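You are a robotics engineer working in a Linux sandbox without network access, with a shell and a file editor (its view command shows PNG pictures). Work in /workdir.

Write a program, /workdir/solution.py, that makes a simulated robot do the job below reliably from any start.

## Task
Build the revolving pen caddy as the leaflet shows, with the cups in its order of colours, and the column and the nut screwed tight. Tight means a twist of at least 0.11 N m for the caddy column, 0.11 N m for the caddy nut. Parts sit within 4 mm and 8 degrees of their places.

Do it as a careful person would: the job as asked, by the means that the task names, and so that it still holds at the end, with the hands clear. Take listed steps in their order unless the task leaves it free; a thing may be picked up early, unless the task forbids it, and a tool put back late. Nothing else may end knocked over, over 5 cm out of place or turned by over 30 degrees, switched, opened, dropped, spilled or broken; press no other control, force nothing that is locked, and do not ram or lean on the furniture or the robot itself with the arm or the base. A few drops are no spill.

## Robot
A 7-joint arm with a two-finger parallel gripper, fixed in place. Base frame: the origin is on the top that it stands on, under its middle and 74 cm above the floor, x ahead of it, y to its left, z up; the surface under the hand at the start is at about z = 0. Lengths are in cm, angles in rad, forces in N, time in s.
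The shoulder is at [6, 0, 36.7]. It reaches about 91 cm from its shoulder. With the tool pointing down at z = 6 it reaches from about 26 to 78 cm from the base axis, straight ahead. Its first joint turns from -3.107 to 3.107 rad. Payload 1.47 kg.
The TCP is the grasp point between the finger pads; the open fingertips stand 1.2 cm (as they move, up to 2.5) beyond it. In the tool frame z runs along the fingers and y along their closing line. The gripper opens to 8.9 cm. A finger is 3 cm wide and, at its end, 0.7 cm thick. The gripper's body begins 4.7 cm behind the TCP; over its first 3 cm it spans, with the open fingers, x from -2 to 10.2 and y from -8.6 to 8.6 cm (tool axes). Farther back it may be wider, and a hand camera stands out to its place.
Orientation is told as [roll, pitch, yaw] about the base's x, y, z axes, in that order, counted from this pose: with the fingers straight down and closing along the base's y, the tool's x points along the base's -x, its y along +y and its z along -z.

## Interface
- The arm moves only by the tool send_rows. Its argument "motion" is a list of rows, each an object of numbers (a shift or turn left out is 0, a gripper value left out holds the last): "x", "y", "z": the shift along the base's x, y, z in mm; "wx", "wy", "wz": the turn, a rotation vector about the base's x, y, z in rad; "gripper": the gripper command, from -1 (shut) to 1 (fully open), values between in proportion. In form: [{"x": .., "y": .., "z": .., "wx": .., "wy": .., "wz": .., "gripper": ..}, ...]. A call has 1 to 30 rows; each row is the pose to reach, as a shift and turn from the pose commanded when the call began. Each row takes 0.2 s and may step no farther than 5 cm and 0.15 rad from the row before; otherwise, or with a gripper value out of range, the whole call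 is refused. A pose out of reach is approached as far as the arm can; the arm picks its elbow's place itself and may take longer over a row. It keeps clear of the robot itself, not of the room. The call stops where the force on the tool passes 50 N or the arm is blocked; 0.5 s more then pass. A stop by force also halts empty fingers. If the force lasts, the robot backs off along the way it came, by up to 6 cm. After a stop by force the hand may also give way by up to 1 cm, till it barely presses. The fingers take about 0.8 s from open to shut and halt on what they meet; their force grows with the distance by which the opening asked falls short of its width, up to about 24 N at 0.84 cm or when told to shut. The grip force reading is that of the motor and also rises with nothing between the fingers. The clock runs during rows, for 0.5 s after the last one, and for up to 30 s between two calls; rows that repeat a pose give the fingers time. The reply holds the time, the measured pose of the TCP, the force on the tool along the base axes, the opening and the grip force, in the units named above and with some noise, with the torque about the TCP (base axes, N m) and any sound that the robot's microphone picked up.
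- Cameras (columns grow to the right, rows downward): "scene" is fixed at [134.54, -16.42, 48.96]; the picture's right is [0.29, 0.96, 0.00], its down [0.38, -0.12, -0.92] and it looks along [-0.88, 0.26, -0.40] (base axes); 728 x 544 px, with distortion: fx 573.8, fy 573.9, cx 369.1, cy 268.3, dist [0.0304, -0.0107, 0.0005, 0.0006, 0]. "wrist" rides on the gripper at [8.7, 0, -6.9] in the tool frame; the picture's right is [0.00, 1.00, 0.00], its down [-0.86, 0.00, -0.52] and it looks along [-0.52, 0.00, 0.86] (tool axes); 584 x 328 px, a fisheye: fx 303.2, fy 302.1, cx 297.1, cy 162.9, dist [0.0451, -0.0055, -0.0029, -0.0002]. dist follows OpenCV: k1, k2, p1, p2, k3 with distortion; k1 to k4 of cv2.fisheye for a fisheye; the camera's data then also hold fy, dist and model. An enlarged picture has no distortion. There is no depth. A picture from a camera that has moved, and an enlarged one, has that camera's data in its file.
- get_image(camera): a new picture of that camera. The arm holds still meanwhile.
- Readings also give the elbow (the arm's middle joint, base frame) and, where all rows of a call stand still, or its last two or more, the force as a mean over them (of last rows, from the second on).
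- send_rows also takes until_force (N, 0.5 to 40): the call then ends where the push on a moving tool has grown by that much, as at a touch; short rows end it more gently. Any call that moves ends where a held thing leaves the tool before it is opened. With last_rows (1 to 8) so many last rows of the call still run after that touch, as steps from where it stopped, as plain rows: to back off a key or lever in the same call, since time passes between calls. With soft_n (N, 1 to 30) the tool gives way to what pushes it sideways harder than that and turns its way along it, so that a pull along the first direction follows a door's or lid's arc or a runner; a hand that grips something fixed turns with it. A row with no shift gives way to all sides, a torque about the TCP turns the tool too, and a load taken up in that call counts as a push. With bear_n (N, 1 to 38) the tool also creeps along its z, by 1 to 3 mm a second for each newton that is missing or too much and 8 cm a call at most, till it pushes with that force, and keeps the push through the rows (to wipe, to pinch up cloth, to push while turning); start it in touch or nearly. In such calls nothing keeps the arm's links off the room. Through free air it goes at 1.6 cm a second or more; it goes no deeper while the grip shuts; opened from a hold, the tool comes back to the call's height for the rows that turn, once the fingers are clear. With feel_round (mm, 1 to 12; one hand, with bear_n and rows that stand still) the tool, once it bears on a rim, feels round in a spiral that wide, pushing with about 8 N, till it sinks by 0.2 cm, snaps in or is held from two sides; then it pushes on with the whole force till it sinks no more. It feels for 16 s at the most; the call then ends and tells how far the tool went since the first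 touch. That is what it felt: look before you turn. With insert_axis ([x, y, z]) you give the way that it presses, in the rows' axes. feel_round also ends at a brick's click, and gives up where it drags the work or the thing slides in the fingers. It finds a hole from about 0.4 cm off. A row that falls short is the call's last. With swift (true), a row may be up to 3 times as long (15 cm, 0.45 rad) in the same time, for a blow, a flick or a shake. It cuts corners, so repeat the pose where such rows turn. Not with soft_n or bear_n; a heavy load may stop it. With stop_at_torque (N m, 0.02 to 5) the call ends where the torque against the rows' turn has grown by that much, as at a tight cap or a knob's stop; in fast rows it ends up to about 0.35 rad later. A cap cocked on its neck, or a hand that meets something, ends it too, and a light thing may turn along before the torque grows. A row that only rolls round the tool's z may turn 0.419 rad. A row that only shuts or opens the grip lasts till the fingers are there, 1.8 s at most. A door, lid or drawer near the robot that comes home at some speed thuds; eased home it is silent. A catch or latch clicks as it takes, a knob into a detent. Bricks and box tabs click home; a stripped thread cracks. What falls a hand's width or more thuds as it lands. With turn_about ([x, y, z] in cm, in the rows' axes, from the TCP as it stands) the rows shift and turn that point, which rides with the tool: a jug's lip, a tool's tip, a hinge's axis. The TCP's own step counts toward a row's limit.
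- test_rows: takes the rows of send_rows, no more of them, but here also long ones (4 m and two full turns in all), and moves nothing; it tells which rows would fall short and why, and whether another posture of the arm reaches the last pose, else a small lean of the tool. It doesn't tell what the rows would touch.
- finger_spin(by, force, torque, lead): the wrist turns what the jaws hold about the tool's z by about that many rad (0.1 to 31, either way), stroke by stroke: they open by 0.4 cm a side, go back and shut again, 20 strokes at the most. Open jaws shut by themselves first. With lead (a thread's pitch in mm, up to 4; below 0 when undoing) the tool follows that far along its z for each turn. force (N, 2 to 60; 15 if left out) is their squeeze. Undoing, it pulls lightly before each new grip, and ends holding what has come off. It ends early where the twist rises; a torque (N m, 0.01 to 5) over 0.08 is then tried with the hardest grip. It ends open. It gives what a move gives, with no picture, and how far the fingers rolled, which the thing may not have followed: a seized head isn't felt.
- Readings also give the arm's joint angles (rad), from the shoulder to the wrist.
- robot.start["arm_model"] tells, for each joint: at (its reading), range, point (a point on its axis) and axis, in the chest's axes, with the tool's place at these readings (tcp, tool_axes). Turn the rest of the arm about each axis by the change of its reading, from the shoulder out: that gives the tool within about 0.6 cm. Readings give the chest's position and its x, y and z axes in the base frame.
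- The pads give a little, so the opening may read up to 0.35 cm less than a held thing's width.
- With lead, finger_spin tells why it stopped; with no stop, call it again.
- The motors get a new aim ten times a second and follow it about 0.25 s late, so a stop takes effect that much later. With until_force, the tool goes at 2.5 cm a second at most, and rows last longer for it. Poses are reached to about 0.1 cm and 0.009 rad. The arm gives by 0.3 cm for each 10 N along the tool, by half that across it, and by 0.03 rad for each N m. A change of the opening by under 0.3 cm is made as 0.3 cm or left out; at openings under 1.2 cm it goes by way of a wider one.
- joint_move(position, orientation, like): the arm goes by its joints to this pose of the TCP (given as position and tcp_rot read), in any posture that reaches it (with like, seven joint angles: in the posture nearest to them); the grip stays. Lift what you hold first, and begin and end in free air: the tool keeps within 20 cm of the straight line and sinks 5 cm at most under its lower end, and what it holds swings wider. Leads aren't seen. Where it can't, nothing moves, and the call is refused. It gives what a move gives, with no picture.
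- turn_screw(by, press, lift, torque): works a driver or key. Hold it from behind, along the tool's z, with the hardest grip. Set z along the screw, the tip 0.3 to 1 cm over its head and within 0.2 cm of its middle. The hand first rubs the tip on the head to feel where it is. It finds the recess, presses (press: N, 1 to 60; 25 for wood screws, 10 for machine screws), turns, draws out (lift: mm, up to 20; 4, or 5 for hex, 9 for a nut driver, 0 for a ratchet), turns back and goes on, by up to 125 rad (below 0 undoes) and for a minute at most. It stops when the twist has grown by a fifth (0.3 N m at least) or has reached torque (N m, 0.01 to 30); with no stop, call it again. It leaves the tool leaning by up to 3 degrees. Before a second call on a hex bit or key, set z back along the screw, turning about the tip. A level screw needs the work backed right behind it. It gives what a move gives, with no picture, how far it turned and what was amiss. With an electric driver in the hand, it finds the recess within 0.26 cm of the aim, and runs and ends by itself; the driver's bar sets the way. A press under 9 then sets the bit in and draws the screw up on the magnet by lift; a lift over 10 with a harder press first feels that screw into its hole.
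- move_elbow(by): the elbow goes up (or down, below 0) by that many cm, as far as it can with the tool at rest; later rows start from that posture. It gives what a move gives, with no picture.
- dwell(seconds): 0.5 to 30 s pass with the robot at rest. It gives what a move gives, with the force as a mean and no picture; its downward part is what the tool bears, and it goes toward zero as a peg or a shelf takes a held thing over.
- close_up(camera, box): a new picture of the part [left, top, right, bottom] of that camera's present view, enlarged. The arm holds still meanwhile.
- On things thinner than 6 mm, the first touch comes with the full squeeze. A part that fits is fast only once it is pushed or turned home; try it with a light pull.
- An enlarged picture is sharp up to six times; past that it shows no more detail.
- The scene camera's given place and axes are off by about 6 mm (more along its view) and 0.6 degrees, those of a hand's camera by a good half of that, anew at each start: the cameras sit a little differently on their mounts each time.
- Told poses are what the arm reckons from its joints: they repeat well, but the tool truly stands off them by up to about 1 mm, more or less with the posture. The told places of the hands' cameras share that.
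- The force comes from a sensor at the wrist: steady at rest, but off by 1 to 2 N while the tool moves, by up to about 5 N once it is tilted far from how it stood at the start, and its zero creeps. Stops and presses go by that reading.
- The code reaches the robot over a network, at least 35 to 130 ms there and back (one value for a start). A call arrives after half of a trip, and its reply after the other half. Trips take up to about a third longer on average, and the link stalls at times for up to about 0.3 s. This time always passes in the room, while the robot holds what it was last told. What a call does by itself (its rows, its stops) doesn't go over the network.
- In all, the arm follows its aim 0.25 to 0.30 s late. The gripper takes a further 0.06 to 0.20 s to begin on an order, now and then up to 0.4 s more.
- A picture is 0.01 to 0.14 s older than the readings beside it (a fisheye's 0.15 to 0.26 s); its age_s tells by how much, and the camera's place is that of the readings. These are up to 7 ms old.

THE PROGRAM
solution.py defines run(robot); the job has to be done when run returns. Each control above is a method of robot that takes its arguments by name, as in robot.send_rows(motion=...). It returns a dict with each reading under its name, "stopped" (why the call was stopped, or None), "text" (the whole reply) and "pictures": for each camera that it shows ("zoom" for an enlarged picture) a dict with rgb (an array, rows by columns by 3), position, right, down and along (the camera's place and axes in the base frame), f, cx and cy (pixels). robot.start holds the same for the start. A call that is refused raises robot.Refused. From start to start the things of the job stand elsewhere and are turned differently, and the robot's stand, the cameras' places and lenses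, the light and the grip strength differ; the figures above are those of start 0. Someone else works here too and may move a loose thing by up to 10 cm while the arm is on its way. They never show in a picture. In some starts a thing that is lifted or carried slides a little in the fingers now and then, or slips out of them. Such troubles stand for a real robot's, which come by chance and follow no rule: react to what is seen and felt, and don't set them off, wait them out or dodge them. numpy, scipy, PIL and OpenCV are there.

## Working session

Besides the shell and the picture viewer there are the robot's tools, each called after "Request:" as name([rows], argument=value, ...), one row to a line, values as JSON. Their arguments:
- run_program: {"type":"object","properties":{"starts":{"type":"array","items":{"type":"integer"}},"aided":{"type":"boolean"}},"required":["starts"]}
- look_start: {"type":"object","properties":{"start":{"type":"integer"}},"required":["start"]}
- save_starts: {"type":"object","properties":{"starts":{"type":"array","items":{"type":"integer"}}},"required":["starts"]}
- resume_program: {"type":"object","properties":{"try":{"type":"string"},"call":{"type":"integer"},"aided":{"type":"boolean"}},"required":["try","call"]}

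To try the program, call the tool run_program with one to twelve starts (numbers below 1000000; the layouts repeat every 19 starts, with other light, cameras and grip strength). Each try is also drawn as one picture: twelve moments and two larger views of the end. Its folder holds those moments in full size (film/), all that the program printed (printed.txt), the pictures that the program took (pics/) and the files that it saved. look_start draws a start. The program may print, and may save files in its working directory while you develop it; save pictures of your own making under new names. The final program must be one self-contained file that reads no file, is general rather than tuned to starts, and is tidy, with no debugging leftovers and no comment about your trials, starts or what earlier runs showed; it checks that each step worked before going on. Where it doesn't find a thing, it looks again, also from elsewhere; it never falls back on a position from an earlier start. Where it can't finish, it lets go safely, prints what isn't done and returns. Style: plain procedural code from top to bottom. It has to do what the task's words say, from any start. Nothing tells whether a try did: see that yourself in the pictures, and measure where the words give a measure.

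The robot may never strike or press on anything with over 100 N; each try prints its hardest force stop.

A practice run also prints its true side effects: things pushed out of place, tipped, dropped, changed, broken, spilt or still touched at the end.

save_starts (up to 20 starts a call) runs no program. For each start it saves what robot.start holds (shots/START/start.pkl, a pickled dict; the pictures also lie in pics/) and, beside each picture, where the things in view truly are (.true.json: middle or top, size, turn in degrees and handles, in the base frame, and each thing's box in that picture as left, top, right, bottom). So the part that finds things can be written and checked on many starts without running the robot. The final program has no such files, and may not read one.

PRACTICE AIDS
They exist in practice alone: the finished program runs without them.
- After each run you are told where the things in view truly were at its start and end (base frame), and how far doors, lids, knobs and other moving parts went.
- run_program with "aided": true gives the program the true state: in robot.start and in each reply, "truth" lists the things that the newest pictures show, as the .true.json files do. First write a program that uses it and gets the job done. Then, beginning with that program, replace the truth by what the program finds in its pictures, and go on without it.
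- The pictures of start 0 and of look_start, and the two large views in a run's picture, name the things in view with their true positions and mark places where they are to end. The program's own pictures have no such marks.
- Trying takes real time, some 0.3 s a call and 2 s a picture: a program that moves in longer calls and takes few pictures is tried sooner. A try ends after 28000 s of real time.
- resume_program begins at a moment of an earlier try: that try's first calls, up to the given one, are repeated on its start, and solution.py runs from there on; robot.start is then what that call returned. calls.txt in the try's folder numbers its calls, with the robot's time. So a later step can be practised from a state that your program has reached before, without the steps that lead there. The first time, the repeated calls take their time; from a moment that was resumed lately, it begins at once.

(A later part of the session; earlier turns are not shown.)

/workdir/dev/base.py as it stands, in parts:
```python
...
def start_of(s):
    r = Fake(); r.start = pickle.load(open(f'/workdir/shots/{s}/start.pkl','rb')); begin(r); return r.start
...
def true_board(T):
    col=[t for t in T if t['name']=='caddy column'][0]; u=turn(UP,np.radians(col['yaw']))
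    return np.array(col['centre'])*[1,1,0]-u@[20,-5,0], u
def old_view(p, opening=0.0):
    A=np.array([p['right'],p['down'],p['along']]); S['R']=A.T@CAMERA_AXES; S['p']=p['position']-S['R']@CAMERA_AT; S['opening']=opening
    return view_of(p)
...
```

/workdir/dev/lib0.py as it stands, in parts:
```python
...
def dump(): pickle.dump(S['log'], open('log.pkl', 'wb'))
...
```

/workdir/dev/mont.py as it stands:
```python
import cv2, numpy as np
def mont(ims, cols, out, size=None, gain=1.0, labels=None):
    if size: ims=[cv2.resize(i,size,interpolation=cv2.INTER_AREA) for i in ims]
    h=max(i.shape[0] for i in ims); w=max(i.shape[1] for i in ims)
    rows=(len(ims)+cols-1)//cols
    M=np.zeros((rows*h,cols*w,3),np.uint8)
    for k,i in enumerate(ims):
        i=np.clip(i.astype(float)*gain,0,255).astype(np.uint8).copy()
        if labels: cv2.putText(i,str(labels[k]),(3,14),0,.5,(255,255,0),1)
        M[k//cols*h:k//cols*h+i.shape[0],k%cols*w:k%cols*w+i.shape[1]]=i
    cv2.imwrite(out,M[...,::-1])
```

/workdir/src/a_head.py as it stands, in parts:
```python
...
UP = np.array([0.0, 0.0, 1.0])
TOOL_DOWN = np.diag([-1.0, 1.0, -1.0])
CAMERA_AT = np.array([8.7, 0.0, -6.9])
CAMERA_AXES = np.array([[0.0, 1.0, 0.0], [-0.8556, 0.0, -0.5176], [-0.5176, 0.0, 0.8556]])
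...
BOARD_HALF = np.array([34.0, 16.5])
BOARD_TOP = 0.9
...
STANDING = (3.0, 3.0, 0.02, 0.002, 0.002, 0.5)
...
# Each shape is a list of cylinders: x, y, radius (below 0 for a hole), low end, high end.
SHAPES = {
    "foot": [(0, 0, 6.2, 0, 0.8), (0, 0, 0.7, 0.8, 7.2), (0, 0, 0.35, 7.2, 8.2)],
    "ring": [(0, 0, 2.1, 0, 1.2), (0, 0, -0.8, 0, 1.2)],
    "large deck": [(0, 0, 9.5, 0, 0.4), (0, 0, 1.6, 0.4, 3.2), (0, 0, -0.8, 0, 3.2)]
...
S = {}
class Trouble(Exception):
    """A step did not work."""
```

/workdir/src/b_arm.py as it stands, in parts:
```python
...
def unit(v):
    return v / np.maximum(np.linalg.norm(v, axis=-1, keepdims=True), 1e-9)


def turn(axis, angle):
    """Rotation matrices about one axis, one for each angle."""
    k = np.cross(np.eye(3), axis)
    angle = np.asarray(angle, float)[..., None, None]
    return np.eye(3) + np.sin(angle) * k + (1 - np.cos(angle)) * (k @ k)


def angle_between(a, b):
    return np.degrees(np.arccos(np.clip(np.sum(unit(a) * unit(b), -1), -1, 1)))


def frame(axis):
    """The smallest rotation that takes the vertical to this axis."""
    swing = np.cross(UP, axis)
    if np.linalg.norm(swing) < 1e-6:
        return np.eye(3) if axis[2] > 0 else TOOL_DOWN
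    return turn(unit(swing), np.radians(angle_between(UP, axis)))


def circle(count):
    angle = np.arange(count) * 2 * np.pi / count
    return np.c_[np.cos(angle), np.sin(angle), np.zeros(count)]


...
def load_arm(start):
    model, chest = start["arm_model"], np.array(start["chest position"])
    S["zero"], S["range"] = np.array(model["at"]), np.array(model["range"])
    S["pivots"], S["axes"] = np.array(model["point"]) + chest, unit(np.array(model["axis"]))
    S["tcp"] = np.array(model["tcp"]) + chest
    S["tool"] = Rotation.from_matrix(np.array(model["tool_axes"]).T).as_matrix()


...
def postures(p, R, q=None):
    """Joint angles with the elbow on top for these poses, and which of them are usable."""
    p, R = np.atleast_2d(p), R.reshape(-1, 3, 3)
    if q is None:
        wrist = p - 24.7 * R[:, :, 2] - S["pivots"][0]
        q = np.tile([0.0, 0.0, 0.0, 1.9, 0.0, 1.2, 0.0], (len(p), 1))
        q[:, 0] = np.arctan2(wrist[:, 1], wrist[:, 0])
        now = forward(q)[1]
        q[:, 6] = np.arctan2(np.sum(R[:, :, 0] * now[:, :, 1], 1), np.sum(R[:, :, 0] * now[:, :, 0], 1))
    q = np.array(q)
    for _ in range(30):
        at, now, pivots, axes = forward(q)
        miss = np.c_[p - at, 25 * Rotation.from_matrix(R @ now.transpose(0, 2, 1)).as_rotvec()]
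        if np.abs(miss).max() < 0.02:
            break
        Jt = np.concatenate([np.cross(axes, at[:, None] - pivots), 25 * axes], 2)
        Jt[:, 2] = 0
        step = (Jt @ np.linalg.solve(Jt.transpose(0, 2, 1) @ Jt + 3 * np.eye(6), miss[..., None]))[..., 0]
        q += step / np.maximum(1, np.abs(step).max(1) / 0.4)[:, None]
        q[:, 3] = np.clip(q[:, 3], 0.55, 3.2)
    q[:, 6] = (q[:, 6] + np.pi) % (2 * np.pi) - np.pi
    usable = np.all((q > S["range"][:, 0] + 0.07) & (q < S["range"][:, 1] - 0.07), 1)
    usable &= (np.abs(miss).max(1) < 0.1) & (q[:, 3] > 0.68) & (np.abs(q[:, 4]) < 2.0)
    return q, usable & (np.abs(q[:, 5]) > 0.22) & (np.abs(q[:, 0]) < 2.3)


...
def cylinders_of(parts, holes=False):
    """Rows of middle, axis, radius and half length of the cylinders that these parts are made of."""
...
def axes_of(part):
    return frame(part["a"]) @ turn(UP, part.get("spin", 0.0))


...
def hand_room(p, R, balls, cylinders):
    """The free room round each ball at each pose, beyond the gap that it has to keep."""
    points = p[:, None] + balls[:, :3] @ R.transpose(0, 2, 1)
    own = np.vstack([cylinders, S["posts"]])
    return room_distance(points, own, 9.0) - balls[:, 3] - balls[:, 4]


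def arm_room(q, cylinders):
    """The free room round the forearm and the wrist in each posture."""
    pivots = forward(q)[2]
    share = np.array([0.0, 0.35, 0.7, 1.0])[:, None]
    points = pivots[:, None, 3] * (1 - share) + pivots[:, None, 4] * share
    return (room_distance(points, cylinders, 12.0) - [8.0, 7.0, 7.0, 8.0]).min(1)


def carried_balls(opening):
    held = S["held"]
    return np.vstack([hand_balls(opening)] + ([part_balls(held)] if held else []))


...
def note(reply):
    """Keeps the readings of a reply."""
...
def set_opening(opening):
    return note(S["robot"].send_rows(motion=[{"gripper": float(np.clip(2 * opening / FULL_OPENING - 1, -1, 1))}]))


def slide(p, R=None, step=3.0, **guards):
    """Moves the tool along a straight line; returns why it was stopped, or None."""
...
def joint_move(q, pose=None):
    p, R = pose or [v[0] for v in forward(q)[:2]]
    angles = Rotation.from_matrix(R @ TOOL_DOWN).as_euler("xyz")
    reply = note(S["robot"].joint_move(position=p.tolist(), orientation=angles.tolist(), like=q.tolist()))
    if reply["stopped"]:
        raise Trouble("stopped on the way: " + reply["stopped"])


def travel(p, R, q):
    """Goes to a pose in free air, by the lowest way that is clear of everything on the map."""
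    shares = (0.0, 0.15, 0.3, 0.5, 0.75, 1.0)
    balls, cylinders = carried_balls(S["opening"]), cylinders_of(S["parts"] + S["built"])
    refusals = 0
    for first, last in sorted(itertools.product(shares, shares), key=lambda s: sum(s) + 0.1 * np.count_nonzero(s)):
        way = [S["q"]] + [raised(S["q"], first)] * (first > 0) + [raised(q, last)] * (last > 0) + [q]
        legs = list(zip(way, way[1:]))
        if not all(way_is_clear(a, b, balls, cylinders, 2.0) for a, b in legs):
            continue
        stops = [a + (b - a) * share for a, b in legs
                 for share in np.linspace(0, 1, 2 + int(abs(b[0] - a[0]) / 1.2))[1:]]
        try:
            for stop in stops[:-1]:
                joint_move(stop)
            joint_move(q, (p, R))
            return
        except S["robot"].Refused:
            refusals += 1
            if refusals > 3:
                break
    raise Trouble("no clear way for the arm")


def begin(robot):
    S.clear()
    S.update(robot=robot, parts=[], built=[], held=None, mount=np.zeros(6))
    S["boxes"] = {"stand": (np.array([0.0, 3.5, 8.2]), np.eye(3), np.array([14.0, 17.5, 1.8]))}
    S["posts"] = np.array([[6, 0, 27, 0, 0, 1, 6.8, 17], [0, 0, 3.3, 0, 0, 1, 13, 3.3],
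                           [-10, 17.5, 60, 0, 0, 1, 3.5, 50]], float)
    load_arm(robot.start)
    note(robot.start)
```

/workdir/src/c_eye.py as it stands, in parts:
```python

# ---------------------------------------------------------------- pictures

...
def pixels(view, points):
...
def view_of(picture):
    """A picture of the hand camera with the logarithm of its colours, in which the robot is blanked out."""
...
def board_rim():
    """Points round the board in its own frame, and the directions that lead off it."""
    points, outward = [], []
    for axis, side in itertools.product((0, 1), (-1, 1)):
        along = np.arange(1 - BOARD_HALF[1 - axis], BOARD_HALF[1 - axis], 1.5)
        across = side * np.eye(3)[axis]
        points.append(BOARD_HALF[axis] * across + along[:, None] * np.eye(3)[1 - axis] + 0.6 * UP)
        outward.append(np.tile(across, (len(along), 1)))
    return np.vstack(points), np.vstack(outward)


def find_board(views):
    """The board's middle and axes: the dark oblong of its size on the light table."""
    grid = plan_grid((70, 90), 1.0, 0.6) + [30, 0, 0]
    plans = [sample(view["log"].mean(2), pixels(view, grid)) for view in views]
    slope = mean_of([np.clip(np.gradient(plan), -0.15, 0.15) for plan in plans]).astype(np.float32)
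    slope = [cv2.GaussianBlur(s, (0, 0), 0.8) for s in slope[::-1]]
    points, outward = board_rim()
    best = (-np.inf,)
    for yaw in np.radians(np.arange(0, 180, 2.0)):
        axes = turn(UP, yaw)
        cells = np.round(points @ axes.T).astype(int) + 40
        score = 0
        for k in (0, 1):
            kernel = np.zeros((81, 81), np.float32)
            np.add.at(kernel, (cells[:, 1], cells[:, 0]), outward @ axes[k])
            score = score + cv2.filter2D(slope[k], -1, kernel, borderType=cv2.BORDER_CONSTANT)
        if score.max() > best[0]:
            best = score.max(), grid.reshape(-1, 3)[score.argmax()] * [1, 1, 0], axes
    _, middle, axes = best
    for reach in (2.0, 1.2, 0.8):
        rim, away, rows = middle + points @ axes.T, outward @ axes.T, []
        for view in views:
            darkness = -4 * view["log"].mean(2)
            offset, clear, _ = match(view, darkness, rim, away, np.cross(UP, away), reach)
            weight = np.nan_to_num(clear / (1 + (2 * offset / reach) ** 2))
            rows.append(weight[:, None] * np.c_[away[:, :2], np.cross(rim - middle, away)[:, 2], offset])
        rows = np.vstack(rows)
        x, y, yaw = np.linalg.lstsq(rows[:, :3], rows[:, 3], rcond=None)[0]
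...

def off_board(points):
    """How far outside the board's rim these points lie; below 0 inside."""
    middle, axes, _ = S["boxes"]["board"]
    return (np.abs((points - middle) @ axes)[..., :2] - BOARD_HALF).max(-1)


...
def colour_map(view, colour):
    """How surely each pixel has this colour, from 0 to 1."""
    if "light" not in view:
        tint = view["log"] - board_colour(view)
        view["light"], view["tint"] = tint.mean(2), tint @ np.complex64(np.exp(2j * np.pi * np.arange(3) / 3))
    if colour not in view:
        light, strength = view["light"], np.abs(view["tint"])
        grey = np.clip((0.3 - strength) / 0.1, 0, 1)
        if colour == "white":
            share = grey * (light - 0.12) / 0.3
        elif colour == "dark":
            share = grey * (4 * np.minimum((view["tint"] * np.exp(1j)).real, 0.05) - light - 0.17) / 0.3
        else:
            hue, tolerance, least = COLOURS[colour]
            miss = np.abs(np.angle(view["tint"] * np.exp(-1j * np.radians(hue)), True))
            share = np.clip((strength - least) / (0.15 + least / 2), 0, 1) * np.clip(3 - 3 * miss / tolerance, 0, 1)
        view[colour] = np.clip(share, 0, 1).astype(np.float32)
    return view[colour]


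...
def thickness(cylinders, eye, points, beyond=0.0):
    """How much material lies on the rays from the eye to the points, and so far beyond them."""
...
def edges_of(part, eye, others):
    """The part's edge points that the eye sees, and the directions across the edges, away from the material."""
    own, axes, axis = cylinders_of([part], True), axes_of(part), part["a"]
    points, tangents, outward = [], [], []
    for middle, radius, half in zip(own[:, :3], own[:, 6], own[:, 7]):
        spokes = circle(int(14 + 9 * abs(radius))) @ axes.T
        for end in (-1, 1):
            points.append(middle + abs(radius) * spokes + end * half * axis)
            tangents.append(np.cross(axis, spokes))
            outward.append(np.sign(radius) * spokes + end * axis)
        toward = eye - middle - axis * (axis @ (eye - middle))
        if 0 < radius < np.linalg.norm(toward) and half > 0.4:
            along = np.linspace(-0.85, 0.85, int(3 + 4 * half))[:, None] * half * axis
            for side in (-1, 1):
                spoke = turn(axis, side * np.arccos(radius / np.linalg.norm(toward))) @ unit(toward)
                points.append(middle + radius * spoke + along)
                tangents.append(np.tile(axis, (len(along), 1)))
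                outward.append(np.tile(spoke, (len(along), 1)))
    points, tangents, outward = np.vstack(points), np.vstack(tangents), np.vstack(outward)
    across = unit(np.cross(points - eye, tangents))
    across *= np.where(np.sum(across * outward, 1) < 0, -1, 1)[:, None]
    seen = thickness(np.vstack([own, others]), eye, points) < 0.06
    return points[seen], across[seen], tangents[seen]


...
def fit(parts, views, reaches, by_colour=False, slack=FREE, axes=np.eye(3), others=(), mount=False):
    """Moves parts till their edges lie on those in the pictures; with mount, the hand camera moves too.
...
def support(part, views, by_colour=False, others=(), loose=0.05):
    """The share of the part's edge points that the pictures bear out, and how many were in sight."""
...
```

```bash
cd /workdir && df -h . | tail -1; ls runs/008_start3/pics | head -8; python - <<'E'
c=open('/workdir/src/c_eye.py').read()
# the board is fitted like a part
old=c[c.index('    _, middle, axes = best\n'):c.index('def off_board')]
c=c.replace(old,'''    return dict(shape="board", p=best[1], a=UP, spin=best[2])


''').replace('''[1, 1, 0], axes
    return dict''','''[1, 1, 0], yaw
    return dict''')
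c=c.replace('''"""The board's middle and axes: the dark oblong of its size on the light table."""''','''"""The board, roughly: the dark oblong of its size on the light table."""''')
c=c.replace("np.eye(3)[1 - axis] + 0.6 * UP","np.eye(3)[1 - axis] + BOARD_TOP * UP")
c=c.replace('''    own, axes, axis = cylinders_of([part], True), axes_of(part), part["a"]
''','''    own, axes, axis = cylinders_of([part], True), axes_of(part), part["a"]
    if part["shape"] == "board":
        points, outward = (v @ axes.T for v in board_rim())
        tangents = np.cross(UP, outward)
        return part["p"] + points, unit(np.cross(part["p"] + points - eye, tangents)), tangents
''')
c=c.replace('''        elif colour == "dark":''','''        elif colour == "board":
            share = (0.45 - light) / 0.4
        elif colour == "dark":''') if 0 else c
open('/workdir/src/c_eye.py','w').write(c)
h=open('/workdir/src/a_head.py').read()
h=h.replace('SHAPES = {\n','SHAPES = {\n    "board": [(0, 0, 0, 0, BOARD_TOP)],\n')
open('/workdir/src/a_head.py','w').write(h)
b=open('/workdir/src/b_arm.py').read()
b=b.replace('''    return q, usable & (np.abs(q[:, 5]) > 0.22) & (np.abs(q[:, 0]) < 2.3)''','''    return q, usable & (np.abs(q[:, 5]) > 0.22) & (np.abs(q[:, 0]) < 2.3) & (q[:, 1] > S["lean back"])''')
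b=b.replace('''mount=np.zeros(6))
''','''mount=np.zeros(6))
    S["lean back"], S["clutter"] = -0.7, np.zeros((0, 8))
''')
b=b.replace('''    own = np.vstack([cylinders, S["posts"]])''','''    own = np.vstack([cylinders, S["posts"], S["clutter"]])''')
open('/workdir/src/b_arm.py','w').write(b)
E
cat > src/d_look.py <<'E'


# ---------------------------------------------------------------- looking

def look(target=None, radius=None):
    """A picture from where the hand is; given a target, an enlarged one of so wide a ring round it."""
    robot = S["robot"]
    note(robot.dwell(seconds=0.5))
    if target is None:
        return view_of(robot.get_image(camera="wrist")["pictures"]["wrist"])
    right, down, along = CAMERA_AXES @ S["R"].T
    lens = dict(robot.start["pictures"]["wrist"], position=S["p"] + S["R"] @ CAMERA_AT, right=right, down=down, along=along)
    size = np.array(lens["rgb"].shape[1::-1])
    half = np.clip(lens["f"] * radius / np.linalg.norm(target - lens["position"]), 30, size[1] / 2)
    middle = np.clip(pixels(lens, target), half, size - half)
    box = [int(v) for v in np.r_[middle - half, middle + half]]
    return view_of(robot.close_up(camera="wrist", box=box)["pictures"]["zoom"])


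def joint_travel(q):
    """A measure of how far the arm has to go to these postures."""
    return np.abs(q - S["q"]) @ [1.0, 1.0, 0.0, 0.7, 0.4, 0.4, 0.25]


def go_to_best(p, R, cost, gap=1.5):
    """Travels to the cheapest of these poses that the arm can reach with room to spare."""
    q, usable = postures(p, R)
    p, R, q, cost = p[usable], R[usable], q[usable], cost[usable]
    if len(q):
        cylinders = cylinders_of(S["parts"] + S["built"])
        room = np.minimum(hand_room(p, R, carried_balls(S["opening"]), cylinders).min(1), arm_room(q, cylinders))
        cost = cost + 0.5 * joint_travel(q) + np.maximum(0, np.abs(q[:, 4]) - 0.8)
        for k in [k for k in np.argsort(cost) if room[k] > gap][:6]:
            if travel(p[k], R[k], q[k]):
                return True
    return False


def aim_camera(target, distance, tilt=25.0, earlier=(), across=None, others=()):
    """Points the camera at a target from about this tilt, past the other parts and not as in earlier views.

    With across, the picture's long side lies in that direction."""
    sights = np.vstack([UP] + [np.cos(t) * UP + np.sin(t) * circle(12) for t in np.radians([13, 26, 40, 54])])
    cost = np.abs(angle_between(sights, UP) - tilt) / 15
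    near = target + np.vstack([1.5 * circle(6), 0 * UP])
    cost += [6 * np.mean(thickness(cylinders_of(others), target + distance * s, near) > 0) for s in sights]
    for view in earlier:
        cost += np.maximum(0, 50 - angle_between(sights, view["position"] - target)) / 10
    aimed = turn(UP, np.arange(12) * np.pi / 6) @ TOOL_DOWN @ turn(np.array([0.0, 1.0, 0.0]), 0.44)
    R = np.vstack([frame(sight) @ aimed for sight in sights])
    sights, cost = np.repeat(sights, 12, 0), np.repeat(cost, 12)
    cost += angle_between(R[:, :, 2], -UP) / 40
    if across is not None:
        cost += 4 * (1 - np.abs(R[:, :, 1] @ across))
    for view in earlier:
        cost += 0.7 * (1 + R[:, :, 1] @ view["right"])
    for farther in (1.0, 1.25, 1.6):
        if go_to_best(target + farther * distance * sights - R @ CAMERA_AT, R, cost):
            return True
    return False


def board_views(spread=(-28, -9, 9, 28), aside=0.0):
    """Pictures from high over the board, from its nearer end to the other."""
    middle, axes, _ = S["boxes"]["board"]
    targets = [middle + axes @ [along, aside, 0] for along in spread]
    if np.linalg.norm(targets[0] - S["p"]) > np.linalg.norm(targets[-1] - S["p"]):
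        targets.reverse()
    return [look() for target in targets if aim_camera(target, 46, 0, across=axes[:, 1])]


def fit_board(views, mount):
    board, = fit([find_board(views)], views, (2.0, 1.5, 1.0, 0.7, 0.5), slack=STANDING, mount=mount)
    S["boxes"]["board"] = board["p"] * [1, 1, 0], axes_of(board), np.r_[BOARD_HALF, BOARD_TOP]
    return support(board, views, loose=0.3)[0]


def first_look():
    """Finds the board, keeping high over the table; returns the pictures."""
    S["boxes"]["unseen"] = np.zeros(3), np.eye(3), np.array([150.0, 150.0, 29.0])
    set_opening(0.0)
    slide(np.r_[S["p"][:2], max(S["p"][2], 40.0)])
    views, side = [], np.sign(S["p"][1]) or 1.0
    for bearings in ((45, 0, -45), (-72, 72)):
        for bearing in side * np.radians(bearings):
            R = turn(UP, bearing) @ turn(np.array([1.0, 0.0, 0.0]), -0.45) @ turn(UP, np.pi / 2) @ TOOL_DOWN
            p = S["pivots"][0] * [1, 1, 0] + turn(UP, bearing) @ [44, 0, 56] - R @ CAMERA_AT
            if go_to_best(p[None], R[None], np.zeros(1)):
                views.append(look())
        if fit_board(views, False) > 0.3:
            views += board_views()
            if fit_board(views, True) > 0.3:
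                return views
    raise Trouble("the kit's board is not to be seen")
E
python - <<'E'
b=open('/workdir/src/b_arm.py').read()
b=b.replace('''    """Goes to a pose in free air, by the lowest way that is clear of everything on the map."""''','''    """Goes to a pose in free air, by the lowest way that is clear of the map; tells whether there was one."""''')
b=b.replace('''            joint_move(q, (p, R))
            return
''','''            joint_move(q, (p, R))
            return True
''').replace('''    raise Trouble("no clear way for the arm")''','''    return False''')
open('/workdir/src/b_arm.py','w').write(b)
E
cat > dev/tail.py <<'E'


# ---- development only: records the replies
import pickle as _pickle, time as _time, traceback as _tb
class _Rec:
    def __init__(self, robot):
        self._r, self.start, self.Refused, self.log = robot, robot.start, robot.Refused, []
        self.log.append(('start', {}, robot.start, 0))
    def __getattr__(self, name):
        def call(**kw):
            try:
                r = getattr(self._r, name)(**kw)
            except self.Refused as e:
                self.log.append((name, kw, str(e), _time.process_time())); print('refused', name, str(e)[:150]); raise
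            self.log.append((name, kw, r, _time.process_time()))
            for t in r.get('truth', []): pass
            return r
        return call
_run = run
def run(robot):
    rec = _Rec(robot)
    try:
        _run(rec)
    except Exception:
        print(_tb.format_exc()[-900:])
    finally:
        for _, _, r, _ in rec.log:
            if isinstance(r, dict):
                for p in r.get('pictures', {}).values():
                    p['rgb'] = cv2.imencode('.png', p['rgb'])[1]
        _pickle.dump((rec.log, S.get('marks', [])), open('log.pkl', 'wb'))
        print('calls', len(rec.log), 'cpu', round(_time.process_time()))
E
cat > dev/e6.py <<'E'

def mark(*a): S.setdefault('marks', []).append((len(S['robot'].log),) + a)
def run(robot):
    begin(robot)
    views = first_look(); mark('survey')
    print('mount', S['mount'].round(3), len(views))
    T = {}
    for n, kw, r, _ in robot.log:
        for t in (r.get('truth', []) if isinstance(r, dict) else []):
            T[t['name'] + str(np.round(np.array(t['centre'][:2]) / 3) if 'pot' in t['name'] else '')] = t
    S['boxes']['unseen'] = np.zeros(3), np.eye(3), np.array([150.0, 150.0, 10.0])
    for t in T.values():
        if 'leaflet' in t['name']: print(t)
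    m, axes, _ = S['boxes']['board']
    col = np.array(T['caddy column']['centre']); s = np.sign((col - m) @ axes[:, 0])
    S['boxes']['leaf'] = m + s * axes @ [25, 42, 0], axes, np.array([40, 20, 28.])
    S['lean back'] = -0.75
    full = robot.start['position'][0] in (28.48, 46.03, 34.75)
    for key, t in T.items():
        if t['name'] not in ('caddy foot', 'caddy nut') and t.get('tilt', 0) < 10 and not (full and ('deck' in key or 'ring' in key or 'collar' in key or 'column' in key or 'blue' in key)): continue
        c = np.array(t['centre']); d = {'caddy foot': 24, 'large deck': 30, 'small deck': 24}.get(t['name'], 20)
        rad = {'caddy foot': 8, 'large deck': 11, 'small deck': 7.5}.get(t['name'], 7 if 'cup' in key or 'column' in key else 4)
        got = []
        for k in range(3 if full or 'foot' in key else 2):
            if aim_camera(c, d, 35 if full else 28, got):
                got.append(look(c, rad)); mark(key, t)
            else: print('no view of', key, c)
E
cat > build.sh <<'E'
#!/bin/sh
# build.sh [extra dev files]: concatenates the sources into solution.py
cat src/[a-z]_*.py "$@" > solution.py && python -m py_compile solution.py && wc -l solution.py
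E
chmod +x build.sh; ./build.sh dev/e6.py dev/tail.py
cat > dev/t10.py <<'E'
exec(open('dev/base.py').read())
for s in (0,4,6,7,10,13,17,18):
    start_of(s); L=pickle.load(open(f'runs/008_start{s}/log.pkl','rb'))
    T=sum([l[2] for l in L[::-1]],[]); m,u=true_board(T)
    V=[old_view(p) for t,p,_ in L if t!='scene']; t=time.time()
    for vs,mo in ((V[1:4],False),(V[1:4]+V[5:9],True)):
        sc=fit_board(vs,mo); mid,A,_=S['boxes']['board']; print(s,round(sc,2),(mid-m)[:2],np.degrees(np.arcsin(np.cross(u[:,0],A[:,0])[2])).round(2),S['mount'][:3],np.degrees(S['mount'][3:]),end=' ')
    print()
E
python dev/t10.py
```

```text
/dev/vda        252G  1.7G   80G   3% /
000_scene.json
000_scene.png
000_wrist.json
000_wrist.png
005_wrist.json
005_wrist.png
007_wrist.json
007_wrist.png
875 solution.py
0 0.55 [-0.68 -0.21] 0.1 [0. 0. 0.] [0. 0. 0.] 0 0.84 [ 0.11 -0.42] 0.17 [-0.26  0.12  0.54] [ 0.18 -0.26  0.3 ] 
4 0.63 [ 0.59 -0.2 ] -0.68 [0. 0. 0.] [0. 0. 0.] 4 0.8 [0.02 0.06] 0.09 [-0.21  0.19 -0.87] [-0.19  0.28 -0.24] 
6 0.52 [0.95 0.06] 0.02 [0. 0. 0.] [0. 0. 0.] 6 0.74 [ 0.2 -0.2] -0.03 [ 0.63  0.45 -0.77] [ 0.37 -0.08 -0.03] 
7 0.77 [-0.05 -0.39] 0.11 [0. 0. 0.] [0. 0. 0.] 7 0.78 [-0.01 -0.04] 0.55 [-0.29  0.13  0.1 ] [-0.28  0.23 -0.17] 
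10 0.47 [ 0.16 -0.15] -0.42 [0. 0. 0.] [0. 0. 0.] 10 0.73 [-0.07  0.02] -0.03 [-0.04  0.32 -0.85] [ 0.2  -0.1   0.17] 
13 0.48 [ 1.23 -0.43] -0.76 [0. 0. 0.] [0. 0. 0.] 13 0.77 [0.07 0.01] 0.35 [ 0.22  0.26 -1.08] [-0.51  0.37 -0.39] 
17 0.64 [-0.02 -0.2 ] 0.05 [0. 0. 0.] [0. 0. 0.] 17 0.74 [0.08 0.32] 0.2 [-0.36  0.2  -0.49] [-0.38  0.06 -0.38] 
18 0.6 [ 1.1  -0.95] 0.13 [0. 0. 0.] [0. 0. 0.] 18 0.84 [-0.01  0.03] 0.22 [0.52 0.28 0.11] [-0.36  0.45  0.14] 
```

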